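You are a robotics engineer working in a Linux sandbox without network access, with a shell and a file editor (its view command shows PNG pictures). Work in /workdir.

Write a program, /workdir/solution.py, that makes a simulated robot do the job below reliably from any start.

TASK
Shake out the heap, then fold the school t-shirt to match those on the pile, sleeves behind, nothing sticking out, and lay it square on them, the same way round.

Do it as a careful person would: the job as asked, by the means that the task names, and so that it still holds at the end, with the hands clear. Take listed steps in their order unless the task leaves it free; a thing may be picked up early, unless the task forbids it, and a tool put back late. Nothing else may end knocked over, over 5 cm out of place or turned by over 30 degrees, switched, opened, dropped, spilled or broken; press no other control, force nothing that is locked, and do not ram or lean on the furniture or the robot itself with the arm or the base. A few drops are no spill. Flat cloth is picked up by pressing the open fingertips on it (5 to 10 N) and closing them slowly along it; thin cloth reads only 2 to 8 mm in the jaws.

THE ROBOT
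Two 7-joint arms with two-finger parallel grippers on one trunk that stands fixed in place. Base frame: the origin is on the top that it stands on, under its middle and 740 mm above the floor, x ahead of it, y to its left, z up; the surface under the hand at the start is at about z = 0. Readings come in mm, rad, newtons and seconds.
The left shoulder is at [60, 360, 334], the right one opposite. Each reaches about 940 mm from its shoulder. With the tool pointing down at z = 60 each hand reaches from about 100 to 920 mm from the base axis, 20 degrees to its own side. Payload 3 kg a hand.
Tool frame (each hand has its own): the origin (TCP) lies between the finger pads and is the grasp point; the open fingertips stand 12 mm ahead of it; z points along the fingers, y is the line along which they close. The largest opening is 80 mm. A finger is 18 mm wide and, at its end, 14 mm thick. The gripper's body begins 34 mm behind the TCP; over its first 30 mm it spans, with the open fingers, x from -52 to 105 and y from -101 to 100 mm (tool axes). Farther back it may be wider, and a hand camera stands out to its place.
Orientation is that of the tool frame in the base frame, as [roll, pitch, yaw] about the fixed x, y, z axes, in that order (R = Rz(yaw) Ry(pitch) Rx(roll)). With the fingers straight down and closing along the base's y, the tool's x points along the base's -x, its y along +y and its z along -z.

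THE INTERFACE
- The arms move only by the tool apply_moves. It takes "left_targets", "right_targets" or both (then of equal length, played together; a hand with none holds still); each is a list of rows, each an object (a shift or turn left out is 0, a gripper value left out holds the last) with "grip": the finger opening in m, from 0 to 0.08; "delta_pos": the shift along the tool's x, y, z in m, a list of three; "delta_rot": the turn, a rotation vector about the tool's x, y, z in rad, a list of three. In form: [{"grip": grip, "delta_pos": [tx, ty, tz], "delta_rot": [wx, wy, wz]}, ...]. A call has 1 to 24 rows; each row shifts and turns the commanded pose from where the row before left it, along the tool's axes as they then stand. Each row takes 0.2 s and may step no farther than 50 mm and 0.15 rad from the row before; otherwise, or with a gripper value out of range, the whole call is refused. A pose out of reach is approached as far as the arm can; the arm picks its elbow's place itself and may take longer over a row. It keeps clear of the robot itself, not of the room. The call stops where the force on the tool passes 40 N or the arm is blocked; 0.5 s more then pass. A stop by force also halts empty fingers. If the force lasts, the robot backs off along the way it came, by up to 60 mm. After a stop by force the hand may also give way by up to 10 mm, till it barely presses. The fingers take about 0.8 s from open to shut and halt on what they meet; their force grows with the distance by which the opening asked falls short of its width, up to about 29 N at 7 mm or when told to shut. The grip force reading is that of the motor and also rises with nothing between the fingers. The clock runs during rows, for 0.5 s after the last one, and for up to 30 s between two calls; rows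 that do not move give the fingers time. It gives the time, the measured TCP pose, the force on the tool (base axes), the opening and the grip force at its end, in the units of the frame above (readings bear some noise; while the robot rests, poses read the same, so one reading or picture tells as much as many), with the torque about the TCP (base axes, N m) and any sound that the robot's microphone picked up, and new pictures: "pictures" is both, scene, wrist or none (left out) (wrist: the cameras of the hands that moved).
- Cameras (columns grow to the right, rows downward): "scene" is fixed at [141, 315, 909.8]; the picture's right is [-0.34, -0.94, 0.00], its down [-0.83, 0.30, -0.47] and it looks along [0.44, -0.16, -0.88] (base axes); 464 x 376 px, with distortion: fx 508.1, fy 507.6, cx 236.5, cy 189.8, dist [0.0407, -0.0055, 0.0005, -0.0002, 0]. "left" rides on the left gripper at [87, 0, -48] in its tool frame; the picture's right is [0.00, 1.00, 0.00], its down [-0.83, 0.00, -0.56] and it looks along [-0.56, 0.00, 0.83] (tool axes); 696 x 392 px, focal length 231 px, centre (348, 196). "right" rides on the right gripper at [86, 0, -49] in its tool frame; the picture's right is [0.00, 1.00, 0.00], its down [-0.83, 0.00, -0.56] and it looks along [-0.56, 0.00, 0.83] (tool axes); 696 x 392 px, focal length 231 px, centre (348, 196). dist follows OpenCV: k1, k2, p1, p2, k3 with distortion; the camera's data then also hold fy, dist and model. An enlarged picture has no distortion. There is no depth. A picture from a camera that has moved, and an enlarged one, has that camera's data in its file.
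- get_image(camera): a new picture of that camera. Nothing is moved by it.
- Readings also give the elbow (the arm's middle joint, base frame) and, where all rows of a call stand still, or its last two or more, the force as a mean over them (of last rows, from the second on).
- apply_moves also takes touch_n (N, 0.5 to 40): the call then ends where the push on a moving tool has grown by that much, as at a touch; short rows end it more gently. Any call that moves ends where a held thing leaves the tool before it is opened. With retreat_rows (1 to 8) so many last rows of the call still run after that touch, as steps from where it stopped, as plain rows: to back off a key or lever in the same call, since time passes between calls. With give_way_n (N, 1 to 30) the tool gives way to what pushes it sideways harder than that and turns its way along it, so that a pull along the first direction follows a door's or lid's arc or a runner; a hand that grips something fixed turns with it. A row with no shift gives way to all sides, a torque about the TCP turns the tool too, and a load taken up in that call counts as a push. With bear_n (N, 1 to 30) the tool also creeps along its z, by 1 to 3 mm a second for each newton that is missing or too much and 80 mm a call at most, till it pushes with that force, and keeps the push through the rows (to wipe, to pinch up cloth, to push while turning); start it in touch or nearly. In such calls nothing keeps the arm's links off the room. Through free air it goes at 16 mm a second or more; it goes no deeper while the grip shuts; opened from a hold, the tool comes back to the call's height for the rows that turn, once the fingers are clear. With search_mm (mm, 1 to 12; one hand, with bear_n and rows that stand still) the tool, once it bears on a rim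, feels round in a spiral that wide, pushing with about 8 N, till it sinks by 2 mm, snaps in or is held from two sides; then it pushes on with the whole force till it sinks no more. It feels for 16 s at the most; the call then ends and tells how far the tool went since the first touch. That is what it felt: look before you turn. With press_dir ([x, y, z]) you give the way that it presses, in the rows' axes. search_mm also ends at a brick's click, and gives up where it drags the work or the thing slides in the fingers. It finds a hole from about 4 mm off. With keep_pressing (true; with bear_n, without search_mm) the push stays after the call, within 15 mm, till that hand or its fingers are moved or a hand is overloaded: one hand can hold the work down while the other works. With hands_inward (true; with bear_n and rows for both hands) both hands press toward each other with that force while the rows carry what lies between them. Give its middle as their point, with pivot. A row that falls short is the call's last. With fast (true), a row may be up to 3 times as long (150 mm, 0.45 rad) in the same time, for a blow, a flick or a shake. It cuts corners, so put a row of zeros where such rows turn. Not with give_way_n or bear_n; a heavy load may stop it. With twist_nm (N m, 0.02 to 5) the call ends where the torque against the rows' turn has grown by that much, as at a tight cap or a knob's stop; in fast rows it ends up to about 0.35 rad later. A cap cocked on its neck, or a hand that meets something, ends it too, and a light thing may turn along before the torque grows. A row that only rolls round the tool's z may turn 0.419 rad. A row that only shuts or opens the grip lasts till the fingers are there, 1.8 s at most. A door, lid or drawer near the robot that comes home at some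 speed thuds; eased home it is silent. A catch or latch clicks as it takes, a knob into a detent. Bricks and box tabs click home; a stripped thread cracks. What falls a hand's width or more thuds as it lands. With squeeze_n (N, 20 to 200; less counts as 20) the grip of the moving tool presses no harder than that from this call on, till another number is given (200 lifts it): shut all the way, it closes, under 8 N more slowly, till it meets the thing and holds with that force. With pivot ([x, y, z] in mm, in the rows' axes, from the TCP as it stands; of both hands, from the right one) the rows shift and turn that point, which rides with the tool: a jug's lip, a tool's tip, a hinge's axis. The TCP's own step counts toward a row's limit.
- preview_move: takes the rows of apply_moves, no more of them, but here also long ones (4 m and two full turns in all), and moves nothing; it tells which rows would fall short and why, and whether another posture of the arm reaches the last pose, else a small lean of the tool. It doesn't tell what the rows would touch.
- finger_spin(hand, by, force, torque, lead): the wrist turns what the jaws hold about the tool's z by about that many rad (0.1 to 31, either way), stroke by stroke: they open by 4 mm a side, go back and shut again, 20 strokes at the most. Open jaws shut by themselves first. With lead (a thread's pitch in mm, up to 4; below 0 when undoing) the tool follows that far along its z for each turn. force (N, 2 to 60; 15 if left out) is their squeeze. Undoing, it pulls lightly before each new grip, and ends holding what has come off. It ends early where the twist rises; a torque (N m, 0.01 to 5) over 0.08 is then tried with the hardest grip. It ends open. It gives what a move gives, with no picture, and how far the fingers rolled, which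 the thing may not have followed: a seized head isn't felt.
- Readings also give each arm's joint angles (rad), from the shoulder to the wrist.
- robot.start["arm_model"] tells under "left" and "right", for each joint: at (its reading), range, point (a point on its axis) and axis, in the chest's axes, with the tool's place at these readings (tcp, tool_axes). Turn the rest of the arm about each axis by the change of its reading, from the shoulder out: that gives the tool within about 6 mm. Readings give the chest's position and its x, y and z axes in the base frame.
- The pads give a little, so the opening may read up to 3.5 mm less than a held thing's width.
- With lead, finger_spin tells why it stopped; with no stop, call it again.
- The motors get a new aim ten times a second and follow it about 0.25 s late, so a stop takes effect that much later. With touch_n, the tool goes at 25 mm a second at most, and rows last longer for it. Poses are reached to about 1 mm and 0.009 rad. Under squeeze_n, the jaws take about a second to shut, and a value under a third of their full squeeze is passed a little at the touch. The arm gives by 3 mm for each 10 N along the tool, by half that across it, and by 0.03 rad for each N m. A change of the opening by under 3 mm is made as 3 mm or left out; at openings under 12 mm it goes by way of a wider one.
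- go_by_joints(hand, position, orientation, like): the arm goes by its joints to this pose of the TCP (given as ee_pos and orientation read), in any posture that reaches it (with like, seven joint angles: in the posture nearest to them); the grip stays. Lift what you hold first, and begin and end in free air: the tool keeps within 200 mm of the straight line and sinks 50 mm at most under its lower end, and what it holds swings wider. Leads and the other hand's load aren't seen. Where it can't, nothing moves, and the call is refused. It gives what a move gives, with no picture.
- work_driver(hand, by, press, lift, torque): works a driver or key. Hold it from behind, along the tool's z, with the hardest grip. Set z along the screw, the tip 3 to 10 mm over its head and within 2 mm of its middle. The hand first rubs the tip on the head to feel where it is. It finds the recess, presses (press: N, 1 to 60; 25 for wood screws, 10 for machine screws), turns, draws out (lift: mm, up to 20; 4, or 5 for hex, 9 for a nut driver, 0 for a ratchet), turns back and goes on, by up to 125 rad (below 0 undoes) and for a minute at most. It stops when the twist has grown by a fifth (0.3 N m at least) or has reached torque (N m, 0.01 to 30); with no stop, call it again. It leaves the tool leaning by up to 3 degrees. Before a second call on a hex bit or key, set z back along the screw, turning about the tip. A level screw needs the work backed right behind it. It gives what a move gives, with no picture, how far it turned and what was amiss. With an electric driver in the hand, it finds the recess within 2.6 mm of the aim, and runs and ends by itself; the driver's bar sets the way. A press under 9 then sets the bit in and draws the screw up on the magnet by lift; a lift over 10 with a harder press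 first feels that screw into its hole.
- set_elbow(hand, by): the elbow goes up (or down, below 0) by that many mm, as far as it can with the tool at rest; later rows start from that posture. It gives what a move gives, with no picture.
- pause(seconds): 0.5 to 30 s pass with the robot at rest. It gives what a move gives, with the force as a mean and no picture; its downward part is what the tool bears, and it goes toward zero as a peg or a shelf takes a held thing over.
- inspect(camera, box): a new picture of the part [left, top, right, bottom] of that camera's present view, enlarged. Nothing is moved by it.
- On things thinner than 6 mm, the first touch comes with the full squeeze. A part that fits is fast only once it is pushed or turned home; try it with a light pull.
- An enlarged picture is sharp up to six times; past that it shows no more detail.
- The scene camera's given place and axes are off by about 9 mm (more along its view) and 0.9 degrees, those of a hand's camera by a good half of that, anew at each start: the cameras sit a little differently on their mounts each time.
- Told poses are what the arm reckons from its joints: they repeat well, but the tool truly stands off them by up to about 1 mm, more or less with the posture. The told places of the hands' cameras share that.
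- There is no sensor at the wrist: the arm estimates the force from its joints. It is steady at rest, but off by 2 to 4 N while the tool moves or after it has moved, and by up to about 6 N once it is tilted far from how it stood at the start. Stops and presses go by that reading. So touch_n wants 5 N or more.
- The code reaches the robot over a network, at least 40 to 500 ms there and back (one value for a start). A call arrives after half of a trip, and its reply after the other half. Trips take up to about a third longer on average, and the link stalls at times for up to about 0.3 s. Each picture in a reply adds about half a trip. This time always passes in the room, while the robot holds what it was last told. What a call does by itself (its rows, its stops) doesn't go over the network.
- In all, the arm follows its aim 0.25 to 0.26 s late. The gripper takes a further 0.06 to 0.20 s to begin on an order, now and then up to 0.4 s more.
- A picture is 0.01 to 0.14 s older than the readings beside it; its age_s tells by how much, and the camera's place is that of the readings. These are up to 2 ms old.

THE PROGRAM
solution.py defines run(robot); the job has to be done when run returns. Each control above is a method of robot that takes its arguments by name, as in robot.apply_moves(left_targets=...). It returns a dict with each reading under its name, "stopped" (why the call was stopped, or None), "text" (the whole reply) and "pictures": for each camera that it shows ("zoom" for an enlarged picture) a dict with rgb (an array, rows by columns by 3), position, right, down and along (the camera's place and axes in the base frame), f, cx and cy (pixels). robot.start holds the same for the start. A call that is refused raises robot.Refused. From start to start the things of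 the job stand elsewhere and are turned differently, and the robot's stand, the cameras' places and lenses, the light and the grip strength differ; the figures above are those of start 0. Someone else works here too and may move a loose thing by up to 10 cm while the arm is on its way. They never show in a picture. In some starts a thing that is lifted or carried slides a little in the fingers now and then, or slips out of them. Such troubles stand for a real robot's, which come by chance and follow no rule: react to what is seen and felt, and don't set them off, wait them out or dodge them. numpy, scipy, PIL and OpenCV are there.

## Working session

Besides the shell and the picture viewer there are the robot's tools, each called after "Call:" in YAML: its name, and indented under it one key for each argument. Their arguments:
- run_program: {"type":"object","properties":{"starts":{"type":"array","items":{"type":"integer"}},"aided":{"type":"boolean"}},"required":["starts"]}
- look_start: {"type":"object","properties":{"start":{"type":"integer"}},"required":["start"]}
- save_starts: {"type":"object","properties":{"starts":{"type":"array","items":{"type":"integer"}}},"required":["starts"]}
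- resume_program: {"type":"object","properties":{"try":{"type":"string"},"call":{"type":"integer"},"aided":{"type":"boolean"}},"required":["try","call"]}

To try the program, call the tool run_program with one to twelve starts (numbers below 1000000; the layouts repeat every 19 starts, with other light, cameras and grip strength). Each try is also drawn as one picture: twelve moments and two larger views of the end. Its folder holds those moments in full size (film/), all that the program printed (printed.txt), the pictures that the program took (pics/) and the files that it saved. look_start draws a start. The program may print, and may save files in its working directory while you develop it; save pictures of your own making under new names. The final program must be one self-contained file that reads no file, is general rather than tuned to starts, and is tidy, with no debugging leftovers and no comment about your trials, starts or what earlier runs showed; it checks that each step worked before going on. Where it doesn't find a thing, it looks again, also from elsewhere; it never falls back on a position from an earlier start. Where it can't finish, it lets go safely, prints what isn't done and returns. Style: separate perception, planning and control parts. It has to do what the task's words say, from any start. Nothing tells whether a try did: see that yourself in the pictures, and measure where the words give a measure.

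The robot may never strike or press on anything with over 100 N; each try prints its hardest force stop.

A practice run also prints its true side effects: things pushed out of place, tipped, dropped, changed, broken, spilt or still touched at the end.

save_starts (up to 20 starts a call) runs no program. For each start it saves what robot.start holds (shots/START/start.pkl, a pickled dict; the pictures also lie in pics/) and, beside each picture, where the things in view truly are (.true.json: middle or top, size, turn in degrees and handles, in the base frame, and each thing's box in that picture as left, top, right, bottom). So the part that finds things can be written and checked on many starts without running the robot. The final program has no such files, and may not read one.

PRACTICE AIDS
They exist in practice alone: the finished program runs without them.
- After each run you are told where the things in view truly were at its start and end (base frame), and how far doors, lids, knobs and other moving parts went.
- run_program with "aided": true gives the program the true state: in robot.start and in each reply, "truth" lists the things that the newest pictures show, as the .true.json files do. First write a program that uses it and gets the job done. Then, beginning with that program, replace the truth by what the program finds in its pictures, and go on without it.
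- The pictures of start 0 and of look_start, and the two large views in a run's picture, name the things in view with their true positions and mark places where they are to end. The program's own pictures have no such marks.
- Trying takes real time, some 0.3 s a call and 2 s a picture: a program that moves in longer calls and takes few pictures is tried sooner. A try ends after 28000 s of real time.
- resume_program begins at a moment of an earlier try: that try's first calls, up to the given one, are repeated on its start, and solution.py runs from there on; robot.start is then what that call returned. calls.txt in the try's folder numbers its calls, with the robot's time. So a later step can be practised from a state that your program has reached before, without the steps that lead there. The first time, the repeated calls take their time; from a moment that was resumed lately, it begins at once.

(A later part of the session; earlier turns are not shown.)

```bash
cd /workdir; cat src/f_fold.py src/g_control.py
```

```text
# The shirt is folded face down, hem away from the robot: first each side onto the back, then the collar end
# onto the hem, which turns the front up. That packet is hung from its open end and laid on the pile.

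HEM_GRIP = 20.0         # how far from the hem the shirt is taken at its corners
SHOULDER_GRIP = 140.0   # how far from its middle the shirt is taken at its shoulders
HANDS_APART = 134.0     # how near the hands may come, side by side
BEND = 14.0             # the length of cloth that the last fold takes up


def plan_hang_near(room, grips, frame, drop):
    """Hang the shirt from two grips and lay it in a frame, or as near to that as the hands can."""
    for ahead, left in ((0, 0), (-10, 0), (10, 0), (-10, 20), (-10, -20), (-25, 0)):
        near = Frame(frame.world([ahead, left]), frame.angle)
        plan = plan_hang(room, grips, near, norm(grips[0].point - grips[1].point), drop)
        if plan:
            return plan[0] - abs(ahead), plan[1], near
    return None


def plan_by_hem(room, shirt, face, place):
    """Hang the shirt from the corners of its hem and lay it out, face down if its face is known."""
    grips = [edge_grip(shirt.hem.world(shirt.corner(side)), shirt.hem.angle + np.pi + side * np.pi / 4, depth=30, leeway=np.pi / 4)
             for side in SIDES[::-face or int(np.sign(np.cos(shirt.hem.angle)))]]
    return plan_hang_near(room, grips, Frame(place.world([-HEM_GRIP, 0]), place.angle), DROP_HEM)


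def plan_by_shoulders(room, neck, face, place):
    """Hang the shirt from its shoulders and lay it out face down."""
    back = 0.45 * SHOULDER_GRIP - 19
    grips = [edge_grip(neck.world([back, side * SHOULDER_GRIP]), neck.angle - side * 0.4, depth=24, leeway=1.08) for side in SIDES[::face]]
    return plan_hang_near(room, grips, Frame(place.world([back + 22 - FULL_LENGTH, 0]), place.angle + np.pi), DROP_SHOULDERS)


def arc(key, end, rise, sweep, roundness=1.0):
    """Key poses that carry an edge over a fold, set it down at the end point and stroke on over it."""
    t, span = np.linspace(0, 1, 9)[1:], end - key[:3]
    shares = roundness * (1 - np.cos(np.pi * t)) / 2 + (1 - roundness) * t
    keys = [shifted(key, span[:2] * share, span[2] * share + rise * up) for share, up in zip(shares, np.sin(np.pi * t))]
    return keys + stroked(keys[-1], span, sweep)


def plan_side_fold(room, shirt, side, line):
    """Fold one side onto the back, so far from the shirt's axis, by a point near the hem and by the sleeve.

    A hand whose fingers close along the edge may lean inward, to keep clear of what lies beside the shirt.
    """
    hem, corner, sleeve = shirt.hem, shirt.corner(side), shirt.sleeve(side)
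    back = HEM_GRIP - min(corner[0], 0)
    sleeve = [sleeve[0] + 8, side * shirt.reach(side, -sleeve[0] - 8)]
    choices = [[(0.0, side_grip(hem, (-back, side * max(shirt.reach(side, back + 6), abs(corner[1]))), side, depth=24, leeway=0.5, opening=36))],
               [(0.2 * (depth - 26), side_grip(hem, sleeve, side, depth=depth, leeway=np.pi / 2, opening=40))
                for depth in np.arange(26, max(abs(sleeve[1]) - 170, 27), 18)]]
    outward, plans = side * hem.axes[1], []
    for hands in (HANDS, HANDS[::-1]):
        options = {hand: [] for hand in hands}
        for hand, grips, sweep in zip(hands, choices, (25.0, 0.0)):
            for extra, grip in grips:
                back, out = hem.local(grip.point)
                end = np.r_[hem.world([back, 2 * side * line - out]), 25]
                for cost, keys in grip.starts():
                    keys += arc(keys[2], end, 0.4 * norm(end[:2] - grip.point), sweep)
                    options[hand].append((cost / 2 + extra, keys))
                    if abs(unit(keys[0][3]) @ outward) > 0.9:
                        ahead = unit(keys[0][3]) * np.sign(unit(keys[0][3]) @ outward)
                        options[hand].append((cost / 2 + extra - 9, [room.arms[hand].tipped(key, 0.2 * ahead) for key in keys]))
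        plans.append(room.choose(options, 15))
    return best_plan(plans)


def side_by_side(left, right):
    """Two places across a strip, moved apart as far as the hands need."""
    return np.array([left, right]) + np.array(SIDES) * max(HANDS_APART - left + right, 0) / 2


def plan_half_fold(room, strip, size):
    """Turn the collar end of the strip over onto the hem end, so that the packet gets this size.

    Where it would lie too near the table's rim to be picked up, the hands first drag the strip toward them.
    Where the shoulders lie near the foot of one arm, both hands lean away from it.
    """
    hem = strip.hem
    fold = size[0] + BEND / 2 - strip.length
    across = side_by_side(*(side * min(strip.reach(side, strip.length - 55) - 16, 80.0) for side in SIDES))
    backs = [max(strip.end(y), 4 - strip.length) + 28 for y in across]
    aside = np.sign(hem.world([backs[0], 0])[1]) * hem.axes[1]
    for drag, lean in sorted(itertools.product((0, 15, 30, 45, 60, 80), (0, 0.12, 0.24)), key=lambda choice: choice[0] + 150 * choice[1]):
        packet = Box.between(hem, [fold - drag - BEND / 2, -size[1] / 2], [fold - drag + size[0] + 4, size[1] / 2])
        if not plan_lift(room, packet, strip.length):
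            continue
        options = {hand: [] for hand in HANDS}
        for (hand, arm), back, y in zip(room.arms.items(), backs, across):
            start, end = hem.world([[back - drag, y], [2 * fold - back - drag, y]])
            for cost, keys in Grip(hem.world([back, y]), hem.angle, leeway=0.27, opening=42, height=TOUCH + 3).starts():
                keys.append(pose(start, 30, keys[2][3]))
                leaning = [arm.tipped(key, lean * aside) for key in keys]
                for sweep in (42, 25):
                    way = arc(keys[3], np.r_[end, 36], 0.42 * norm(end - start), sweep, 0.6)
                    options[hand].append((cost + drag / 10 - sweep / 4, leaning + way))
        plan = room.choose(options, 15, give=30)
        if plan:
            return plan
    return None


def plan_lift(room, packet, length):
    """Take all layers of a packet, folded from a strip of this length, at its open end; hang it over the pile.

    Gives also how far it hangs down.
    """
    frame, pile, half = packet.frame, room.pile.frame, packet.size[0] / 2
    hem = np.clip(length - BEND - 3 * half, half - 45, half)
    hold, turn = hem - 24, wrap(pile.angle - frame.angle)
    drop, options = half + hold, {}
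    for hand, y in zip(HANDS, side_by_side(*(side * (packet.size[1] / 2 - 22) for side in SIDES))):
        options[hand] = []
        for cost, keys in Grip(frame.world([hold, y]), frame.angle + np.pi, leeway=0, opening=half + 10 - hold, height=TOUCH + 6).starts():
            keys += [pose(frame.world([hold - back, y]), z, keys[2][3]) for back, z in ((15, 70), (60, 150), (110, PILE_TOP + drop + 45))]
            last = pose(pile.world([20, y]), PILE_TOP + drop + 45, keys[2][3] + turn)
            options[hand] += [(cost + 10 * back, keys + [room.arms[hand].tipped(last, -back * pile.axes[0])]) for back in (0, 0.3, 0.6)]
    plan = room.choose(options, 15, give=40)
    return plan and (*plan, drop)


def folding_place(room, size):
    """The frame for the hem of the flat shirt that leaves the hands most room for all folds."""
    def shirt_at(hem):
        return Shirt(None, hem, FLAT_WIDTH)

    planners = [lambda hem: plan_side_fold(room, shirt_at(hem), -1, size[1] / 2),
                lambda hem: plan_side_fold(room, shirt_at(hem), 1, size[1] / 2),
                lambda hem: plan_by_shoulders(room, Frame(hem.world([40 - FULL_LENGTH, 0]), hem.angle), -1, hem),
                lambda hem: plan_half_fold(room, shirt_at(hem), size)]
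    pinches = [("left", (0, 135)), ("right", (0, -135)), ("left", (-400, 78)), ("right", (-400, -78))]
    rated = []
    for hem in places(room, FLAT_SHIRT[::25], around(0.0, 0.3), pinches, count=50):
        merits = [plan[0] for plan in itertools.takewhile(bool, (planner(hem) for planner in planners))]
        if len(merits) == len(planners):
            rated.append((min(merits) + 0.1 * sum(merits) - 10 * abs(hem.angle) + min(room.free(hem.world(FLAT_SHIRT)).min(), 20) / 2, hem))
        if len(rated) == 10:
            break
    if not rated:
        raise Trouble("no room on the table to lay the shirt out")
    return best_plan(rated)[1]


def plan_lay_on_pile(room, holding, length, drop):
    """Ways to set the hanging packet's fold on the near end of the pile and lay it down from there, best first.

    Near the fold the hands tip their fingers toward it and toward each other, to make room for the arms.
    """
    pile, half, plans = room.pile.frame, length / 2, []
    across = pile.local([holding[hand][:2] for hand in HANDS])[:, 1]
    for short, give in itertools.product((10, 22, 36), (15, 40, 70)):
        heel = short - half
        way = [(heel, drop + 38, 1.0), (heel, drop + 10, 1.0), (heel + 0.2 * drop, 0.88 * drop + 16, 1.0),
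               (0.6 * drop - half, 0.63 * drop + 30, 0.7), (0.87 * drop - half, 0.34 * drop + 34, 0.3), (drop - half, 38, 0.0)]
        options = {hand: [] for hand in HANDS}
        for (hand, y), back, inward_by in itertools.product(zip(HANDS, across), (0.0, 0.3, 0.6, 0.85), (0.0, 0.2, 0.4, 0.6)):
            keys = [room.arms[hand].tipped(pose(pile.world([x, y]), PILE_TOP + z, holding[hand][3]),
                                           [-back * share, -np.sign(y) * inward_by * max(share, 0.5)] @ pile.axes) for x, z, share in way]
            options[hand].append((short / 3 + give / 25 + 3 * back + 12 * inward_by, [holding[hand]] + keys + stroked(keys[-1], pile.axes[0], 42)))
        plans.append(room.choose(options, 9, give, keep=16))
    return [{hand: keys[1:] for hand, keys in ways.items()} for _, ways in sorted(filter(None, plans), key=lambda plan: -plan[0])]


# ------------------------------------------------------------------- control

class Hands:
    """Moves the two hands and checks what comes of it."""

    def __init__(self, robot, room):
        self.robot, self.room, self.reading = robot, room, robot.start
        self.shut = set()
        self.mounts = dict.fromkeys(HANDS, np.zeros(6))

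    def send(self, control, **arguments):
        try:
            self.reading = getattr(self.robot, control)(**arguments)
        except self.robot.Refused as refusal:
            raise Trouble(f"refused: {refusal}") from refusal
        return self.reading

    def placed(self, hand):
        turn = Rotation.from_euler("xyz", self.reading[hand + "_orientation"]).as_matrix()
        return np.array(self.reading[hand + "_ee_pos"], float), turn

    def pose(self, hand):
        return self.room.arms[hand].pose_of(*self.placed(hand))

    def poses(self):
        return {hand: self.pose(hand) for hand in HANDS}

    def width(self, hand):
        return self.reading[hand + "_grip_width"]

    def rows(self, paths, step, turn_step=0.13):
        """Rows that take the hands through their key poses together."""
        keys = {}
        for hand, path in paths.items():
            here = self.pose(hand)
            here[3] = wrap(here[3], path[0][3])
            keys[hand] = np.array([here, *path])
        gaps = np.max([np.maximum(norm(np.diff(k[:, :3], axis=0)) / step, np.abs(np.diff(k[:, 3:], axis=0)).max(-1) / turn_step)
                       for k in keys.values()], 0)
        elapsed = np.r_[0, np.cumsum(np.maximum(gaps, 1e-6))]
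        ticks = np.linspace(0, elapsed[-1], int(np.ceil(elapsed[-1])) + 1)[1:]
        moves = {}
        for hand, k in keys.items():
            arm = self.room.arms[hand]
            dense = arm.eased(np.stack([np.interp(ticks, elapsed, column) for column in k.T], -1))
            position, turn = self.placed(hand)
            turns = np.concatenate([[turn], arm.rotation(dense)])
            moves[hand] = (turns, np.diff([position, *dense[:, :3]], axis=0),
                           Rotation.from_matrix(turns[:-1].transpose(0, 2, 1) @ turns[1:]).as_rotvec())
        parts = np.ceil(np.max([norm(move[2]) for move in moves.values()], 0) / 0.145 + 1e-9).astype(int)
        return {hand: [{"delta_pos": list(shift @ start @ Rotation.from_rotvec(spin * k / n).as_matrix() / n / 1000),
                        "delta_rot": list(spin / n)}
                       for start, shift, spin, n in zip(*move, parts) for k in range(n)]
                for hand, move in moves.items()}

    def follow(self, paths, step=45.0, opening=None):
        """Go through the key poses, and check that the hands arrive."""
        rows = self.rows(paths, step)
        for hand, width in (opening or {}).items():
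            rows[hand][0]["grip"] = width / 1000
        for first in range(0, len(next(iter(rows.values()))), 24):
            reply = self.send("apply_moves", **{hand + "_targets": r[first:first + 24] for hand, r in rows.items()})
            if reply["stopped"] or "out of reach" in reply["text"]:
                break
        if any(norm(self.placed(hand)[0] - path[-1][:3]) > 12 for hand, path in paths.items()):
            raise Trouble(reply["stopped"] or "a hand fell short of its way")

    def could_follow(self, paths, step):
        """Whether the robot itself finds the way in reach."""
        rows = self.rows(paths, step)
        try:
            return "fall short" not in self.robot.preview_move(**{hand + "_targets": r[:24] for hand, r in rows.items()})["text"]
        except self.robot.Refused:
            return False

    def straighten(self):
        """Bring an empty arm whose elbow has wandered back into its upright plane."""
        for hand, arm in self.room.arms.items():
            off = np.abs(self.reading[hand + "_joint angles"] - arm.joints(self.pose(hand)))
            if off[2] > 0.9 or off[4] > 1.2:
                with contextlib.suppress(Trouble):
                    if self.pose(hand)[2] < CRUISE:
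                        self.follow({hand: [at_height(self.pose(hand), CRUISE + 10)]})
                    here = arm.eased(self.pose(hand))
                    self.send("go_by_joints", hand=hand, position=list(here[:3]), like=list(arm.joints(here)),
                              orientation=list(Rotation.from_matrix(arm.rotation(here)).as_euler("xyz")))

    def travel(self, goal, opening=None):
        """Take the empty hands to their poses; a hand without one is parked."""
        goal = {hand: goal.get(hand, self.room.parked(hand)) for hand in HANDS}
        for attempt in range(3):
            self.straighten()
            try:
                return self.follow(self.room.route(self.poses(), goal, wary=attempt > 0), opening=opening)
            except Trouble:
                if attempt == 2:
                    raise
                if attempt == 1:
                    self.part()

    def part(self):
        """Swing each empty hand a little to its own side, out of the other's way."""
        for hand, arm in self.room.arms.items():
            here = self.pose(hand)
            aside = 0.3 * np.sign(arm.shoulder[1])
            key = pose(arm.at(arm.azimuth(here) + aside, min(arm.radius(here), 480), 0), max(here[2], CRUISE), here[3] + aside)
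            with contextlib.suppress(Trouble):
                self.follow({hand: [at_height(here, key[2]), key]})

    def scoop(self, action, tilt):
        """Press the open fingertips on the cloth and draw the outer one in to the inner one.

        The tilt lets the outer finger reach the table while the inner one stands on thick cloth.
        """
        inwards = {hand: unit(heading(keys[2] - keys[1])) for hand, keys in action.items()}
        self.follow({hand: [self.room.arms[hand].tipped(shifted(keys[1], up=up), tilt * inwards[hand]) for up in (25, 6)]
                     for hand, keys in action.items()})
        rows = {}
        for hand, keys in action.items():
            opening = opening_for(keys) / 1000
            shift = [0, np.sign(inwards[hand] @ self.placed(hand)[1][:2, 1]) * opening / 8, 0]
            closing = [{"grip": opening * share, "delta_pos": shift} for share in (0.75, 0.5, 0.25, 0)]
            rows[hand + "_targets"] = [{"grip": opening}] * 3 + closing + [{"grip": 0.0, "delta_pos": [1e-5, 0, 0]}] * 2
        self.shut |= set(action)
        self.send("apply_moves", bear_n=6.5, **rows)

    def pinch(self, action, tilt=0.0, least=0.8):
        """Take hold of the cloth; a hand that has too little of it tries once more, a little farther in."""
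        self.travel({hand: keys[0] for hand, keys in action.items()}, {hand: opening_for(keys) for hand, keys in action.items()})
        self.scoop(action, tilt)
        again = {hand: keys + 0.4 * (keys[2] - keys[1]) for hand, keys in action.items() if self.width(hand) <= least}
        if again:
            self.follow({hand: [shifted(self.pose(hand), up=8)] for hand in again})
            self.let_go(again, max(map(opening_for, again.values())))
            self.scoop(again, tilt)
        self.check_hold(action)

    def holds(self, hand):
        return 0.8 < self.width(hand) < 25

    def check_hold(self, hands):
        if not all(map(self.holds, hands)):
            raise Trouble("no cloth between the fingers")

    def carry(self, paths, step=45.0):
        self.follow(paths, step)
        self.check_hold(paths)

    def shake(self, hands, stroke, times=2):
        """Flick the held shirt to and fro along a vector."""
        rows = {}
        for hand in hands:
            local = np.asarray(stroke) @ self.placed(hand)[1] / 1000
            rows[hand + "_targets"] = [{"delta_pos": list(local * way)} for way in (1, -1) * times + (0, 0)]
        self.send("apply_moves", fast=True, **rows)
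        self.check_hold(hands)

    def stretch(self, most):
        """Draw the hands apart till the cloth is taut between them; gives their distance."""
        span = self.placed("left")[0] - self.placed("right")[0]
        count = int(np.clip(np.ceil((most - norm(span)) / 40), 1, 24))
        step = span / norm(span) * max(most - norm(span), 2) / 2000 / count
        self.send("apply_moves", touch_n=5, **{
            hand + "_targets": [{"delta_pos": list(side * step @ self.placed(hand)[1])}] * count
            for hand, side in zip(HANDS, (1, -1))})
        self.check_hold(HANDS)
        return norm(self.placed("left")[0] - self.placed("right")[0])

    def open(self, hands, opening):
        self.send("apply_moves", **{hand + "_targets": [{"grip": opening / 1000}] for hand in hands})
        self.shut -= set(hands)

    def let_go(self, hands, opening=36.0):
        """Open the fingers and lift them clear."""
        self.open(hands, opening)
        poses = {hand: self.pose(hand) for hand in hands}
        low = {hand: [shifted(here, up=25), risen(here)] for hand, here in poses.items() if here[2] < CRUISE - 45}
        if low:
            self.follow(low, 30)

    def set_down(self):
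        """After a mishap, lower whatever is still held and let go of it."""
        poses = {hand: self.pose(hand) for hand in self.shut}
        if any(map(self.holds, poses)):
            floors = {hand: 45 + PILE_TOP * (self.room.pile.distance(here[:2]) < 110) for hand, here in poses.items()}
            with contextlib.suppress(Trouble):
                self.follow({hand: [at_height(here, min(here[2], floors[hand]))] for hand, here in poses.items()})
        self.let_go(HANDS, 50)

    def picture(self, hand):
        return corrected(self.robot.get_image(camera=hand)["pictures"][hand], self.mounts[hand])

    def close_up(self, hand, picture, points, z, margin=25.0):
        """An enlarged picture of the part of a view that holds these points."""
        corners = np.concatenate([points + margin * unit(k * np.pi / 2) for k in range(4)])
        column, row, _ = project(picture, corners, z)
        rows, columns = picture["rgb"].shape[:2]
        box = np.clip([column.min(), row.min(), column.max(), row.max()], 0, [columns, rows] * 2)
        return corrected(self.robot.inspect(camera=hand, box=[int(v) for v in box])["pictures"]["zoom"], self.mounts[hand])
```

```bash
cd /workdir; cat src/h_job.py; cat dev/hooks.py dev/trace.py exp/e41.py mk.sh
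```

```text
# ------------------------------------------------------------------- the job

TIME_ALLOWED = 520.0    # seconds after which nothing is begun anew
SOFT_EDGE = 10.0        # a folded shirt is this much larger than it looks from above


class Job:
    """Looks before every step, and takes the step that the shirt's state calls for."""

    def __init__(self, robot):
        self.room = Room({hand: Arm(robot.start, hand) for hand in HANDS})
        self.hands = Hands(robot, self.room)
        self.where = None       # the middle of the shirt, as last seen or laid
        self.place = None       # where the hem is to lie for folding
        self.size = None        # length and width of the shirts on the pile
        self.folding = None     # the shirt, while it is being folded
        self.on_pile = False    # whether the shirt may lie on the pile
        self.steps, self.mishaps = [], 0
        self.dice = np.random.default_rng(0)

    def time_left(self):
        return self.hands.reading["time"] < TIME_ALLOWED

    def survey(self):
        """Find the table, the pile and the heap."""
        room, pictures = self.room, []
        for azimuth in (-0.35, 0.45):
            self.hands.travel({hand: arm.at(azimuth * np.sign(arm.shoulder[1]), 360, 540, 0.5)
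                               for hand, arm in room.arms.items()}, dict.fromkeys(HANDS, 80))
            pictures += [self.hands.picture(hand) for hand in HANDS]
        table = find_table(pictures)
        if table is None:
            raise Trouble("the table is not to be seen")
        plan = Map(Frame(np.zeros(2), 0.0), 1000, 3)
        views = [find_patches(picture, plan, 40, lambda points: table.distance(points) < 350) for picture in pictures]
        piles = [box for box in map(find_pile, views) if box]
        if not piles:
            raise Trouble("the pile is not to be seen")
        room.pile = min(piles, key=lambda box: box.size.prod())
        heaps = [p for view in views for p in view if p.whole and room.pile.distance(p.centre) > 60 and p.area > 15000]
        if not heaps:
            raise Trouble("the heap is not to be seen")
        heap = min(heaps, key=lambda patch: max(table.distance(patch.centre), 0) + patch.area / 1000)
        self.where = heap.centre
        square = unit(table.frame.angle + np.arange(4) * np.pi / 2)
        known = table.frame.local(np.concatenate([table.corners(), heap.centre + 100 * square, *(foot + 75 * square for foot in room.feet())]))
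        room.table = Box.between(table.frame, known.min(0), known.max(0))

    def view(self, point, height):
        """Look down on a point; gives the hand that looks, and its picture."""
        hand, key = plan_look(self.room, point, height, self.eyes())
        self.hands.travel({hand: key}, dict.fromkeys(HANDS, 80))
        return hand, self.hands.picture(hand)

    def eyes(self):
        """The hands, first the one on the pile's side, whose camera does the measuring."""
        return sorted(HANDS, key=lambda hand: self.room.arms[hand].radius(self.room.pile.frame.origin))

    def calibrate(self):
        """Find out how the measuring camera sits, by looking at the print on the pile from several sides."""
        hand, point, sightings = self.eyes()[0], self.room.pile.frame.origin, []
        for key in plan_sightings(self.room, hand, point):
            with contextlib.suppress(Trouble):
                self.hands.travel({hand: key})
                picture = self.hands.picture(hand)
                for patch in find_patches(picture, Map(Frame(point, 0.0), 200), PILE_TOP)[:1]:
                    disc = patch.marks()[0]
                    if len(disc) > 1200:
                        sightings.append((picture, disc.mean(0)))
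        if len(sightings) > 2:
            self.hands.mounts[hand] = fit_mount(sightings)

    def look_at_pile(self, z):
        """A close top view of the pile and of whatever touches it."""
        point = self.room.pile.frame.origin
        for attempt in range(3):
            hand, picture = self.view(point, 440 + 50 * attempt)
            patches = find_patches(picture, Map(Frame(point, 0.0), 450, 2), z)
            if patches:
                patch = min(patches, key=lambda patch: norm(patch.centre - point))
                close = self.hands.close_up(hand, picture, patch.ring, z, 80)
                patches = find_patches(close, Map(Frame(patch.centre, 0.0), 300), z)
            if patches:
                return min(patches, key=lambda patch: norm(patch.centre - point))
        raise Trouble("the pile is not to be seen")

    def measure_pile(self):
        """Find out exactly where the pile is now."""
        pile = find_packet(self.look_at_pile(PILE_TOP - 5))
        if pile is None:
            raise Trouble("the pile is covered")
        moved = norm(pile.box.frame.origin - self.room.pile.frame.origin) > 25
        self.room.pile, self.size = pile.box, pile.box.size + SOFT_EDGE
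        if moved or self.place is None:
            self.place = folding_place(self.room, self.size)

    def look(self, z=6.0):
        """A close top view of the shirt."""
        room = self.room

        def allowed(points):
            return ~hidden_by(room.pile, picture, points, z) & (room.table.distance(points) < 120)

        for attempt in range(5):
            hand, picture = self.view(self.where, 440 + 30 * attempt)
            pile = find_pile(find_patches(picture, Map(room.pile.frame, 330, 2), PILE_TOP - 5))
            if pile and attempt == 0 and hand == self.eyes()[0] and norm(pile.frame.origin - room.pile.frame.origin) > 35:
                self.measure_pile()
                continue
            patches = find_patches(picture, Map(Frame(self.where, 0.0), 900, 3), z, allowed)
            if not patches:
                self.where = SWEET_SPOT + 150 * unit(attempt * 2.1)
                continue
            off, self.where = norm(patches[0].centre - self.where), patches[0].centre
            if off < 110 and patches[0].whole or attempt > 2:
                close = self.hands.close_up(hand, picture, patches[0].ring, z)
                patches = find_patches(close, Map(Frame(self.where, 0.0), 380), z, allowed)
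                if patches:
                    return patches[0]
        raise Trouble("the shirt is not to be seen")

    @contextlib.contextmanager
    def guarded(self):
        """If a step goes wrong, say so and let go, ready to look again."""
        try:
            yield
        except Trouble as trouble:
            print("Looking again:", trouble)
            self.mishaps += 1
            self.hands.set_down()

    # Opening the shirt out

    def ends_to_take(self, patch):
        """Grips at the outermost points of the cloth; the more shakes have failed, the more by chance."""
        points = np.r_[patch.ring[find_tips(patch)], patch.ring[::40]]
        merit = norm(points - patch.centre) + self.dice.uniform(0, min(40 * self.steps.count("shake"), 150), len(points))
        return [(edge_grip(point, inward(patch, point)), -1) for point in points[np.argsort(-merit)][:12]]

    def shake_out(self, choices):
        """Lift the shirt by one point, shake it out and trail it down on the table.

        Each choice is a grip and the side on which it is to end; the first in reach is taken.
        """
        plan = first_plan(plan_trail(self.room, grip, toward) for grip, toward in choices)
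        if plan is None:
            raise Trouble("the shirt lies out of reach")
        (hand, keys), = plan[1].items()
        self.steps.append("shake")
        self.hands.pinch(plan[1])
        self.hands.carry({hand: keys[3:5]})
        self.hands.shake([hand], [0, 0, -110], 3)
        self.hands.carry({hand: keys[5:6]})
        self.hands.carry({hand: keys[6:7]})
        self.where = (keys[5, :2] + keys[6, :2]) / 2
        self.hands.let_go([hand])

    def put_down(self, ways, step=45.0):
        """Carry the cloth to where it is to lie, let go and stroke its edge down."""
        self.hands.carry({hand: keys[:-2] for hand, keys in ways.items()}, step)
        self.hands.open(HANDS, 30)
        self.hands.follow({hand: keys[-2:] for hand, keys in ways.items()}, 25)

    def lay(self, ways, frame):
        self.hands.carry({hand: keys[-6:-5] for hand, keys in ways.items()})
        self.where = frame.world([-180, 0])
        self.put_down({hand: keys[-5:] for hand, keys in ways.items()})

    def spread(self, action, frame, drop):
        """Hang the shirt from two points, pull it taut and lay it out."""
        self.hands.pinch(action)
        self.hands.carry({hand: keys[3:7] for hand, keys in action.items()})
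        width = self.hands.stretch(570) - 28
        self.lay(plan_lay(self.room, self.hands.poses(), frame, width, drop), frame)

    def lay_flat(self, action, frame):
        """Hang the shirt from its hem or its shoulders and lay it out."""
        self.hands.pinch(action)
        self.hands.carry({hand: keys[3:7] for hand, keys in action.items()})
        self.lay(action, frame)

    def open_out(self, patch, shirt):
        """Take the best step that brings the shirt nearer to lying flat and face down."""
        room, neck = self.room, find_neck(patch)
        face = chest_face(patch, neck) if neck else shirt.face() if shirt else 0

        def by_points(points, orders, angle, drop):
            pairs = ([edge_grip(point, inward(patch, point), depth) for point in points] for depth in (26, 52))
            return first_plan(plan_spread(room, [pair[::order] for order in orders], angle, drop) for pair in pairs)

        sleeves, ends = find_sleeves(patch), farthest_pair(patch)
        if shirt:
            sleeves = shirt.hem.world([shirt.sleeve(side) for side in SIDES])
        choices = [("shoulders", neck, lambda: plan_by_shoulders(room, neck, face, self.place), self.lay_flat),
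                   ("hem", shirt, lambda: plan_by_hem(room, shirt, face, self.place), self.lay_flat),
                   ("sleeves", sleeves is not None, lambda: by_points(sleeves, (face,) if shirt and face else SIDES, np.pi, DROP_SLEEVES), self.spread),
                   ("ends", not shirt and norm(ends[0] - ends[1]) > 435 and self.steps[-1:] != ["ends"],
                    lambda: by_points(ends, SIDES, 0.0, DROP_ENDS), self.spread)]
        for name, suits, planner, step in choices:
            if suits and self.steps and self.steps[-2:] != [name] * 2 and (plan := planner()):
                self.steps.append(name)
                return step(*plan[1:])
        crosswise = [(edge_grip(point, inward(patch, point)), -side * face) for point, side in zip(sleeves, SIDES)] if shirt and face else []
        return self.shake_out(crosswise + self.ends_to_take(patch))

    # Folding

    def turn_over(self, plan, tilt=0.0):
        """Take the cloth and carry it over a fold."""
        if plan is None:
            raise Trouble("no room for the fold")
        self.hands.pinch(plan[1], tilt)
        self.put_down({hand: keys[3:] for hand, keys in plan[1].items()})

    def fold_line(self, shirt, side):
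        """How far from the shirt's axis a side is to be folded; the second fold makes up for the first."""
        half, other = self.size[1] / 2 - 3, shirt.edge(-side)
        if other.max() < half + 40:
            half += np.clip((half - np.median(other)) / 2, -8, 8)
        return half

    def can_fold(self, shirt):
        return (all(plan_side_fold(self.room, shirt, side, self.fold_line(shirt, side)) for side in SIDES)
                and plan_half_fold(self.room, shirt, self.size))

    def fold(self, patch):
        """Make the next fold: a side onto the back or, after both, the collar end onto the hem."""
        half, seen = self.size[1] / 2, Shirt(patch, self.folding.hem, self.folding.width)
        packet = find_packet(patch)
        if packet:
            return self.stack(packet.box, self.folding.length)
        open_sides = [side for side in SIDES if np.median(seen.edge(side)) > half + 35]
        fit = seen.length > FLAT_LENGTH and self.steps[-7:] != ["fold"] * 7
        shirt = realign(patch, seen, open_sides) if fit else seen
        if not fit or any(np.abs(shirt.edge(side) - half).max() > 30 for side in SIDES if side not in open_sides):
            self.folding = None
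            return self.open_out(patch, find_shirt(patch))
        self.folding = shirt
        self.steps.append("fold")
        if not open_sides:
            self.where = shirt.hem.world([-130, 0])
            return self.turn_over(plan_half_fold(self.room, shirt, self.size), tilt=0.08)
        side = max(open_sides, key=lambda side: shirt.edge(side).max())
        return self.turn_over(plan_side_fold(self.room, shirt, side, self.fold_line(shirt, side)))

    # Laying it on the pile

    def stack(self, packet, length):
        """Hang the packet from its open end and lay it on the pile."""
        self.measure_pile()
        plan = plan_lift(self.room, packet, length)
        if plan is None:
            self.folding = None
            raise Trouble("no way to lift the shirt onto the pile")
        _, action, drop = plan
        self.hands.pinch(action, tilt=0.12, least=2.8)
        self.hands.carry({hand: keys[3:] for hand, keys in action.items()}, 32)
        ways = plan_lay_on_pile(self.room, self.hands.poses(), packet.size[0], drop)
        way = first_plan(way for way in ways if self.hands.could_follow(way, 24))
        if way is None:
            self.hands.carry({hand: [*keys[5:2:-1], shifted(keys[2], up=10)] for hand, keys in action.items()}, 30)
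            raise Trouble("the arms can't reach down onto the pile")
        self.on_pile = True
        self.hands.carry({hand: keys[:1] for hand, keys in way.items()}, 20)
        self.hands.send("pause", seconds=1.0)
        self.put_down({hand: keys[1:] for hand, keys in way.items()}, 24)
        self.steps.append("stack")

    def faults(self):
        """What is amiss with the shirt on the pile."""
        if self.steps[-1] != "stack":
            return ["the shirt is not folded"]
        top = find_packet(self.look_at_pile(PILE_TOP + 12))
        return top.faults(self.size) if top else ["the shirt is not folded"]

    def take_off(self):
        """Lift a shirt that has come to lie badly off the pile, to begin anew."""
        pile = self.room.pile.frame
        self.folding = None
        for spot in ((60, 35), (0, -30), (-55, 30)):
            with self.guarded():
                self.shake_out([(Grip(pile.world(spot), pile.angle + np.pi, leeway=1.5, height=PILE_TOP + TOUCH + 12), -1)])
                break
        self.on_pile = False
        self.measure_pile()

    def step(self):
        """Look at the shirt on the table and take one step."""
        patch = self.look(10 if self.folding else 6)
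        shirt = None if self.folding else find_shirt(patch)
        lays = self.steps.count("hem") + self.steps.count("shoulders")
        if lays and shirt and shirt.face() < 0 and shirt.is_flat(6 * lays) and "shoulders" in self.steps[-3:] and self.can_fold(shirt):
            self.folding = shirt
            self.steps.append("flat")
        if self.folding:
            self.fold(patch)
        else:
            self.open_out(patch, shirt)

    def work(self):
        self.survey()
        self.calibrate()
        self.measure_pile()
        while self.mishaps < 15 and (self.time_left() or self.folding):
            with self.guarded():
                if not self.on_pile:
                    self.step()
                    continue
                faults = self.faults()
                if not (faults and self.time_left()):
                    return faults
                print("Beginning anew:", ", ".join(faults))
                self.take_off()
        return ["the shirt is not folded and on the pile"]


def run(robot):
    job = Job(robot)
    try:
        faults = job.work()
    except Trouble as trouble:
        faults = [str(trouble)]
    with contextlib.suppress(Trouble):
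        job.hands.set_down()
        job.hands.travel({})
    print("Not done: " + ", ".join(faults) if faults else "Done: the shirt lies folded on the pile.")


# dev hooks
import builtins, pickle, time, traceback, os
np.set_printoptions(precision=1, suppress=True, linewidth=200)
T0=time.time()
def log(*a):
    with open('log.txt','a') as f: builtins.print(*a,file=f)
class Spy:
    def __init__(s,robot): s.r=robot; s.start=robot.start; s.Refused=robot.Refused; s.n=0; s.truth={}; s.note(robot.start)
    def note(s,r):
        for t in r.get('truth') or []:
            k=t['name']
            if k.startswith('folded'): k+=' top' if t['centre'][2]>30 else ' low'
            s.truth['shirt' if 'own_corners' in t else k]=t
    def __getattr__(s,name):
        def f(**kw):
            r=getattr(s.r,name)(**kw); s.n+=1; s.note(r)
            if name=='preview_move': log('   ',r['text'][:300].replace('\n','|')); return r
            if name not in('get_image','inspect'):
                hs=[h for h in HANDS if h+'_targets' in kw or kw.get('hand')==h]
                log(f"#{s.n} {name[:5]} {[k for k in kw if 'targets' not in k and k not in('position','orientation','like')] or ''} t={r['time']:.0f}/{time.time()-T0:.0f}",*[f"{h[0]}:{np.round(r[h+'_ee_pos']).astype(int)} F{np.round(r[h+'_wrist_force']).astype(int)} w{r[h+'_grip_width']} q{np.round(r[h+'_joint angles'],1) if abs(r[h+'_joint angles'][2])>0.9 or 'approach' in r['text'] else ''}" for h in hs],(r['stopped'] or '')[:150],*[l[:200] for l in r['text'].split('\n') if 'approach' in l])
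            return r
        return f
def keep(name,patch,spy,**more):
    pickle.dump(dict(origin=patch.plan.frame.origin,half=patch.plan.half,step=patch.plan.step,rgb=np.clip(patch.rgb,0,255).astype('u1'),mask=np.packbits(patch.mask),truth=dict(spy.truth),call=spy.n,**more),open(name+'.pkl','wb'))
def resumed(robot,k=16):
    if 'arm_model' not in robot.start:
        st=pickle.load(open(f'/workdir/shots/{k}/start.pkl','rb'))
        for key in ('arm_model','chest axes','chest position'): robot.start[key]=st[key]
    return Spy(robot)
def shirt(spy):
    t=spy.truth.get('shirt')
    if t: log('   shirt',t['own_corners'],'neck',t['neck'],'open',t['lies_open'],'top',t['top_z'],'c',t['centre'],[(k[-3:],v['centre'][:2],v.get('turn')) for k,v in spy.truth.items() if k.startswith('folded')])
def snap(name,picture,centre,half,z,step=1.0):
    rgb,_=Map(Frame(np.array(centre,float),0.0),half,step).draw(picture,z); cv2.imwrite(name+'.png',np.clip(rgb,0,255).astype('u1')[::-1,::-1,::-1])
def variant():
    k=0
    while True:
        try: os.mkdir(f'/workdir/tmp/var{k}'); log('VARIANT',k); return k
        except FileExistsError: k+=1
def job_from(spy,folder,view):
    d=pickle.load(open(f'/workdir/runs/{folder}/{view}.pkl','rb')); r=d['room']; job=Job(spy)
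    job.room.table=Box(Frame(r[0],r[1]),r[2]); job.room.pile=Box(Frame(r[3],r[4]),r[5]); job.size=r[5]+SOFT_EDGE; job.steps=list(d['steps'])
    n=d['rgb'].shape[0]; p=Patch(Map(Frame(d['origin'],0.0),d['half'],d['step']),d['rgb'].astype('f4'),np.unpackbits(d['mask'])[:n*n].reshape(n,n).astype(bool),True)
    job.where=p.centre; job.place=Frame(np.array([570.,0]),0.); spy.truth.update(d['truth']); job.hands.mounts.update(d.get('mounts',{})); return job,p
def local_truth(spy,frame,tag):
    t=spy.truth['shirt']; P=np.array(t['own_corners']+[t['neck'],t['centre']],float)
    log('  ',tag,*[f"{n}{np.round(np.r_[frame.local(q[:2]),q[2]]).astype(int)}" for n,q in zip(('H0','H1','S2','S3','N','C'),P)],'top',t['top_z'])
_run=run
def run(robot):
    spy=Spy(robot) if 'arm_model' in robot.start else resumed(robot); count=[0]; depth=[0]
    global print
    def print(*a): builtins.print(*a); log('PRINT',*a)
    def wrap_look(name):
        old=getattr(Job,name)
        def f(self,*a):
            p=old(self,*a); k=count[0]; count[0]+=1
            keep(f'v{k:02d}',p,spy,steps=list(self.steps),kind=name,mounts=self.hands.mounts,room=(self.room.table.frame.origin,self.room.table.frame.angle,self.room.table.size,self.room.pile.frame.origin,self.room.pile.frame.angle,self.room.pile.size))
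            name=='look_at_pile' and 'shirt' in spy.truth and self.on_pile and local_truth(spy,self.room.pile.frame,'ONPILE')
            log(f'LOOK v{k:02d} {name}{a} call {spy.n} t={self.hands.reading["time"]:.0f} after {self.steps[-1:]} area {p.area:.0f}'); shirt(spy)
            try:
                s=find_shirt(p); q=find_packet(p)
                if s: log(f'   SHIRT hem {s.hem.origin} {s.hem.angle:.2f} w {s.width:.0f} L {s.length:.0f} face {s.face()} flat {s.is_flat(0)} corners {[round(norm(s.corner(q)-[0,q*s.width/2])) for q in SIDES]} neck {s.neck():.0f} sleeves {s.sleeve(1)} {s.sleeve(-1)}')
                if q: log(f'   PACKET {q.box.frame.origin} {np.degrees(q.box.frame.angle):.1f} {q.box.size} excess {q.excess:.0f} disc {q.disc} fill {p.area/q.box.size.prod():.2f}',self.size is not None and q.faults(self.size))
            except Exception: log(traceback.format_exc())
            return p
        setattr(Job,name,f)
    wrap_look('look'); wrap_look('look_at_pile')
    def wrap_fn(name,show):
        old=globals()[name]
        def f(*a,**k):
            t=time.time(); depth[0]+=1
            try: r=old(*a,**k)
            finally: depth[0]-=1
            if not depth[0]: log(f'   {name} {time.time()-t:.1f}s',r and show(r))
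            return r
        globals()[name]=f
    wrap_fn('folding_place',lambda q:(q.origin,round(q.angle,2))); wrap_fn('plan_lay_on_pile',len); wrap_fn('plan_half_fold',lambda r:(round(r[0]),{h:k[2:4,:2] for h,k in r[1].items()})); wrap_fn('find_neck',lambda q:(q.origin,round(q.angle,2))); wrap_fn('plan_lift',lambda r:(round(r[0]),{h:k[2] for h,k in r[1].items()},r[2]))
    wrap_fn('plan_side_fold',lambda r:(round(r[0]),{h:k[2] for h,k in r[1].items()})); wrap_fn('plan_spread',lambda r:(r[2].origin,round(r[2].angle,2))); wrap_fn('realign',lambda r:(r.hem.origin,round(r.hem.angle,2),round(r.length),r.reach(1,np.arange(20,400,40)),r.reach(-1,np.arange(20,400,40))))
    for nm in ('lay_flat','spread'):
        def mk(old,nm):
            def f(self,a,fr,*m): log('   STEP',self.steps[-1],fr.origin,round(fr.angle,2),{h:np.round(self.room.arms[h].eased(k[2]),2) for h,k in a.items()}); return old(self,a,fr,*m)
            return f
        setattr(Job,nm,mk(getattr(Job,nm),nm))
    old_cf=Hands.could_follow
    def cf(self,paths,step): r=old_cf(self,paths,step); log('   PREVIEW',r,{h:np.round(k[1],2).tolist() for h,k in paths.items()}); return r
    Hands.could_follow=cf
    old_put=Job.put_down
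    def put(self,ways,*a):
        if self.on_pile:
            for h in HANDS: spy.get_image(camera=h)
            local_truth(spy,self.room.pile.frame,'HANGING')
        return old_put(self,ways,*a)
    Job.put_down=put
    old_line=Job.fold_line
    def fl(self,s,side): r=old_line(self,s,side); log('   LINE',side,r,'edges',s.edge(1),s.edge(-1)); return r
    Job.fold_line=fl
    try: (globals().get('main') or _run)(spy)
    except Exception: log(traceback.format_exc())
    log('END')
def main(spy):
    global TIME_ALLOWED, SHOULDER_GRIP
    TIME_ALLOWED=270
    v=variant(); SHOULDER_GRIP=(125.,150.)[v%2]; less=(0,11)[v//2%2]
    old=Job.measure_pile
    def mp(self): old(self); self.size=self.size-[less,0]
    Job.measure_pile=mp; log('GRIP',SHOULDER_GRIP,'less',less)
    _run(spy)
#!/bin/bash
cat /workdir/src/*.py "$@" > /workdir/solution.py; python3 -m py_compile /workdir/solution.py
```

```bash
cd /workdir; for f in dev/rows.py dev/pm.py tmp/last.py tmp/pk.py tmp/big.py tmp/fin.py tmp/t4.py tmp/why.py tmp/t20.py tmp/dry.py tmp/ed.py; do echo "=== $f"; cat $f; done; find . -name vlib.py | xargs cat; ls runs | tail -14; ls runs/052_start16 | head -40
```

```text
=== dev/rows.py
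exec(open('/workdir/dev/vlib.py').read())
run,scale,n=sys.argv[1],float(sys.argv[2]),int(sys.argv[3]); ims=[]
for k in sys.argv[4:]:
    k,_,first=k.partition(':'); row=[]
    for f in sorted(glob.glob(f'/workdir/runs/{run}_start{k}/v*.pkl')):
        p=getv(f)
        if int(p.name[-2:])<int(first or 2) or (p.d.get('kind')!='look' and p.d['steps'][-1:]!=['stack']): continue
        im=drawv(p,1.35) if p.d.get('kind')=='look' else show(p.rgb*1.35)
        im=im[100:-100,70:-70] if im.shape[0]>700 else im[20:-20]
        im=np.ascontiguousarray(im); cv2.putText(im,p.name[4:]+' '+(p.d['steps'] or [''])[-1][:5],(5,48),0,1.7,(0,0,0),8); cv2.putText(im,p.name[4:]+' '+(p.d['steps'] or [''])[-1][:5],(5,48),0,1.7,(255,255,255),3); row.append(im)
    row+=[row[0]*0]*(-len(row)%n); ims+=row
sheet(ims,n,scale)
=== dev/pm.py
import sys,cv2,glob,numpy as np
cols,w=int(sys.argv[1]),int(sys.argv[2]); ims=[]
for pat in sys.argv[3:]:
    for f in sorted(glob.glob('/workdir/runs/'+pat)):
        im=cv2.imread(f); h=int(w*0.62); s=min(w/im.shape[1],h/im.shape[0]); im=cv2.resize(im,None,fx=s,fy=s,interpolation=cv2.INTER_AREA)
        c=np.zeros((h,w,3),'u1'); c[:im.shape[0],:im.shape[1]]=im[:h,:w]; cv2.putText(c,f.split('/')[3][:3]+' '+f.split('/')[-1][:-4],(4,16),0,0.5,(0,255,255),1); ims.append(c)
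ims+=[ims[0]*0]*(-len(ims)%cols)
cv2.imwrite('/workdir/tmp/m.png',np.vstack([np.hstack(ims[i:i+cols]) for i in range(0,len(ims),cols)]))
=== tmp/last.py
exec(open('/workdir/dev/vlib.py').read())
ims=[]
for pat in sys.argv[3:]:
  for f in sorted(glob.glob(f'/workdir/runs/{pat}.pkl')):
    p=getv(f); im=show(p.rgb*1.2); n=im.shape[0]//2; r=p.d['room']; B=Box(Frame(r[3],r[4]),np.array([229,189.]))
    cv2.polylines(im,[px(p.plan,B.corners())],True,(0,0,255),1)
    im=np.ascontiguousarray(im[n-165:n+165,n-150:n+150]); cv2.putText(im,p.name,(4,16),0,0.55,(0,0,0),2); ims.append(im)
sheet(ims,int(sys.argv[1]),float(sys.argv[2]))
=== tmp/pk.py
exec(open('/workdir/dev/vlib.py').read())
ims=[]
for n in sys.argv[3:]:
    p=getv(f'/workdir/runs/{n}.pkl'); q=find_packet(p); im=show(p.rgb*1.25); c=im.shape[0]//2
    if q: cv2.polylines(im,[px(p.plan,q.box.corners())],True,(0,0,255),1); t=p.d['truth']['shirt']; print(n,q.box.frame.origin,round(q.box.frame.angle,2),q.box.size,'exc %.0f'%q.excess,'disc',q.disc,'fill %.2f'%(p.area/q.box.size.prod()),'top',t['top_z'],'own',q.box.frame.local(np.array(t['own_corners'])[:,:2]).round().tolist(),'neck',q.box.frame.local(t['neck'][:2]).round())
    im=np.ascontiguousarray(im[c-150:c+150,c-130:c+130]); cv2.putText(im,p.name,(4,16),0,0.55,(0,0,0),2); ims.append(im)
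sheet(ims,int(sys.argv[1]),float(sys.argv[2]))
=== tmp/big.py
exec(open('/workdir/dev/vlib.py').read())
ims=[]
for n in sys.argv[3:]:
    p=getv(f'/workdir/runs/{n}.pkl'); im=drawv(p,1.25); c=im.shape[0]//2; b=np.ptp(p.ring[:,1])/2+45
    im=np.ascontiguousarray(im[c-250:c+260,c-int(max(b,130)):c+int(max(b,130))]); cv2.putText(im,p.name,(4,16),0,0.55,(0,0,0),2); ims.append(im)
sheet(ims,int(sys.argv[1]),float(sys.argv[2]))
=== tmp/fin.py
exec(open('/workdir/dev/vlib.py').read())
import sys
for pat in sys.argv[1:]:
  for f in sorted(glob.glob(f'/workdir/runs/{pat}/v*.pkl')):
    d=pickle.load(open(f,'rb'))
    if d['kind']!='look_at_pile' or d['steps'][-1:]!=['stack'] or 'shirt' not in d['truth']: continue
    t=d['truth']; s=t['shirt']; P=t.get('folded school t-shirt top'); F=Frame(np.array(P['centre'][:2]),np.radians(P['yaw']+90))
    C=F.local(np.array(s['corners'])[:,:2]); sides=np.diff(C[[0,1,2]],axis=0); L=norm(sides); k=np.abs(sides[:,0]).argmax()
    print(f[14:-4],'size %.0f x %.0f'%(L[k],L[1-k]),'mid',C.mean(0).round(),'ang %.0f'%np.degrees(wrap(heading(sides[k]),0,np.pi)),'top',s['top_z'],'open',s['lies_open'],'neck',F.local(s['neck'][:2]).round(),s['neck'][2],'own',F.local(np.array(s['own_corners'])[:,:2]).round().tolist(),'pile err',F.local(d['room'][3]).round(),round(np.degrees(d['room'][4]-F.angle),1))
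=== tmp/t4.py
exec(open('/workdir/dev/vlib.py').read())
import re,sys
def getroom(k):
    room=roomof(getv(sorted(glob.glob(f'/workdir/runs/0*_start{k}/v01.pkl'))[-1]),k%19); table=room.table
    square = unit(table.frame.angle + np.arange(4) * np.pi / 2)
    known = table.frame.local(np.concatenate([table.corners(), *(foot + 75 * square for foot in room.feet())]))
    room.table = Box.between(table.frame, known.min(0), known.max(0)); return room
if __name__=='__main__':
  for k in map(int,sys.argv[1:]) if sys.argv[1:] else (0,2,3,4,5,6,7,8,9,10,12,13,14,15,16,17,18):
    try: room=getroom(k)
    except Exception as e: print(k,'noroom'); continue
    t=time.time(); size=np.array([222,188.])
    try: P=folding_place(room,size)
    except Trouble as e: print(k,e); continue
    out=f"{k} rim {room.table.corners()[:,0].max():.0f} pile {room.pile.frame.origin} {room.pile.frame.angle:.2f} place {P.origin} {P.angle:.2f} free {room.free(P.world(FLAT_SHIRT)).min():.0f} t{time.time()-t:.1f}"
    S=Shirt(None,P,314)
    sf=[plan_side_fold(room,S,s,90) for s in SIDES]; hf=plan_half_fold(room,S,size); dp=plan_by_hem(room,S,-1,P)
    out+=f" folds {[x and round(x[0]) for x in sf+[hf,dp]]} drag {norm(hf[1]['left'][3,:2]-hf[1]['left'][2,:2]):.0f}"
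    pk=Box(Frame(P.world([-140,0]),P.angle),size); L=plan_lift(room,pk,428)
    if L:
        ways=plan_lay_on_pile(room,{h:k[-1] for h,k in L[1].items()},222,L[2]); out+=f" ways {len(ways)}"
        if ways: out+=f" heel {room.pile.frame.local(ways[0]['left'][0,:2])[0]+111:.0f} "+str([np.round(room.arms[h].eased(ways[0][h][1])[4:],2).tolist() for h in HANDS])
    print(out.replace('array','').replace('np.float64',''),flush=True)
=== tmp/why.py
exec(open('/workdir/tmp/t4.py').read().split("if __name__")[0])
import inspect
size=np.array([224,188.])
src=open('/workdir/src/d_arm.py').read(); body=src[src.index('    def slack(self'):src.index('    def gap(self')].replace('return np.min(gaps, 0)','return np.array(gaps)').replace('def slack','def parts')
exec('class X:\n'+body); Room.parts=X.parts
NAMES=['reach','trunk','footL','footR','table','rim','things','pileBody','pileTips']
WHY=[]
old=Room.choose
def ch(self,options,*a,**k):
    r=old(self,options,*a,**k); w={}; D={}
    for h,o in options.items():
        s,d=self.path_slack(h,np.array([x[1] for x in o])); i=s.argmax(); p=self.parts(h,d[i]); j=np.unravel_index(p.argmin(),p.shape)
        w[h[0]]=(round(s[i]),NAMES[j[0]] if s[i]!=-50 else 'tip/jump',round(j[1]/3,1)); D[h]=d[s>0]
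    if len(D)==2 and all(len(d) for d in D.values()): w['gap']=round(self.gap(D['left'][:60,None],D['right'][None,:60],18).min(-1).max())
    WHY.append(w); return r
Room.choose=ch
def why(f,*a):
    WHY.clear(); r=f(*a); return (r and round(r[0])),list(WHY)
=== tmp/t20.py
exec(open('/workdir/tmp/why.py').read())
for n in '052_start0/v07 052_start2/v09 052_start3/v07 052_start8/v08 052_start14/v08 052_start17/v09'.split():
    p=getv(f'/workdir/runs/{n}.pkl'); room=roomof(p,int(n.split('start')[1].split('/')[0])%19)
    print(n,room.table.corners()[:,0].max().round(),why(plan_lift,room,find_packet(p).box,428))
for n in '052_start2/v03 052_start17/v03 052_start14/v04'.split():
    p=getv(f'/workdir/runs/{n}.pkl'); room=roomof(p,int(n.split('start')[1].split('/')[0])%19); nk=find_neck(p)
    print(n,nk,nk and why(plan_by_shoulders,room,nk,-1,folding_place(room,size)))
=== tmp/dry.py
exec(open('/workdir/tmp/t4.py').read().split("if __name__")[0]); exec(open('/workdir/dev/fake.py').read())
def ap(s,**kw):
    r=_ap(s,**kw); r['stopped']=None; return r
_ap=Fake.apply_moves; Fake.apply_moves=ap
Fake.preview_move=lambda s,**k:{'text':''}
Fake.pause=lambda s,**k:s.r
import functools
PL={}
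for n in sys.argv[1:]:
    n,_,pre=n.partition(':')
    p=getv(f'/workdir/runs/{n}.pkl'); k=int(n.split('start')[1].split('/')[0]); job=Job(Fake(k%19)); room=getroom(k); job.room.table,job.room.pile=room.table,room.pile
    job.size=np.array([223,188.]); job.steps=list(p.d['steps']); job.place=PL.get(k) or PL.setdefault(k,folding_place(job.room,job.size)); job.look=lambda z=0:p; job.measure_pile=lambda:None; job.hands.straighten=lambda:None
    if pre: q=getv(f'/workdir/runs/{n[:-3]}{pre}.pkl'); job.folding=find_shirt(q)
    t=time.time(); n0=len(job.steps)
    try: job.step()
    except Trouble as e: print('TROUBLE',e)
    print(n,job.steps[n0-1:],'cpu %.1f sim %.0f'%(time.time()-t,job.hands.reading['time']),flush=True)
=== tmp/ed.py
def sub(f,a,b,n=1):
    f='/workdir/src/'+f; s=open(f).read(); assert s.count(a)>=1,(f,a); open(f,'w').write(s.replace(a,b) if n==0 else s.replace(a,b,n))
def cut(f,a,b,new):
    f='/workdir/src/'+f; s=open(f).read(); i=s.index(a); j=s.index(b,i) if b else len(s); open(f,'w').write(s[:i]+new+s[j:])
exec(open('/workdir/dev/util.py').read()); exec(source())
def getv(f):
    d=pickle.load(open(f,'rb')); n=d['rgb'].shape[0]
    p=Patch(Map(Frame(d['origin'],0.0),d['half'],d['step']),d['rgb'].astype('f4'),np.unpackbits(d['mask'])[:n*n].reshape(n,n).astype(bool),True)
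    p.d=d; p.C=np.array(d['truth']['shirt']['own_corners'],float) if 'shirt' in d.get('truth',{}) else None; p.name=f.split('runs/')[-1].replace('_start','_').replace('.pkl',''); return p
def drawv(p,gain=1.4,crop=(60,60)):
    im=show(p.rgb*gain)
    if p.C is not None:
        for k,c in enumerate(p.C):
            q=px(p.plan,c[:2]); cv2.circle(im,tuple(map(int,q)),5,(0,0,255),-1); cv2.putText(im,['H0','H1','S2','S3'][k],(int(q[0])+8,int(q[1])),0,0.7,(0,255,255),2)
    return im
def trim(im,p,a=(110,60),text=''):
    im=np.ascontiguousarray(im[a[0]:-a[0],a[1]:-a[1]]); cv2.putText(im,p.name+' '+text,(5,22),0,0.75,(255,255,255),2); return im
def roomof(p,k=16):
    st=pickle.load(open(f'/workdir/shots/{k}/start.pkl','rb')); room=Room({h:Arm(st,h) for h in HANDS}); r=p.d['room']
    room.table=Box(Frame(r[0],r[1]),r[2]); room.pile=Box(Frame(r[3],r[4]),r[5]); return room
051_start6
051_start8
052_start0
052_start12
052_start14
052_start16
052_start17
052_start18
052_start2
052_start3
052_start5
052_start6
052_start8
052_start9
calls.txt
film
film.png
log.txt
pics
printed.txt
solution.py
v00.pkl
v01.pkl
v02.pkl
v03.pkl
v04.pkl
v05.pkl
v06.pkl
v07.pkl
v08.pkl
v09.pkl
v10.pkl
v11.pkl
```

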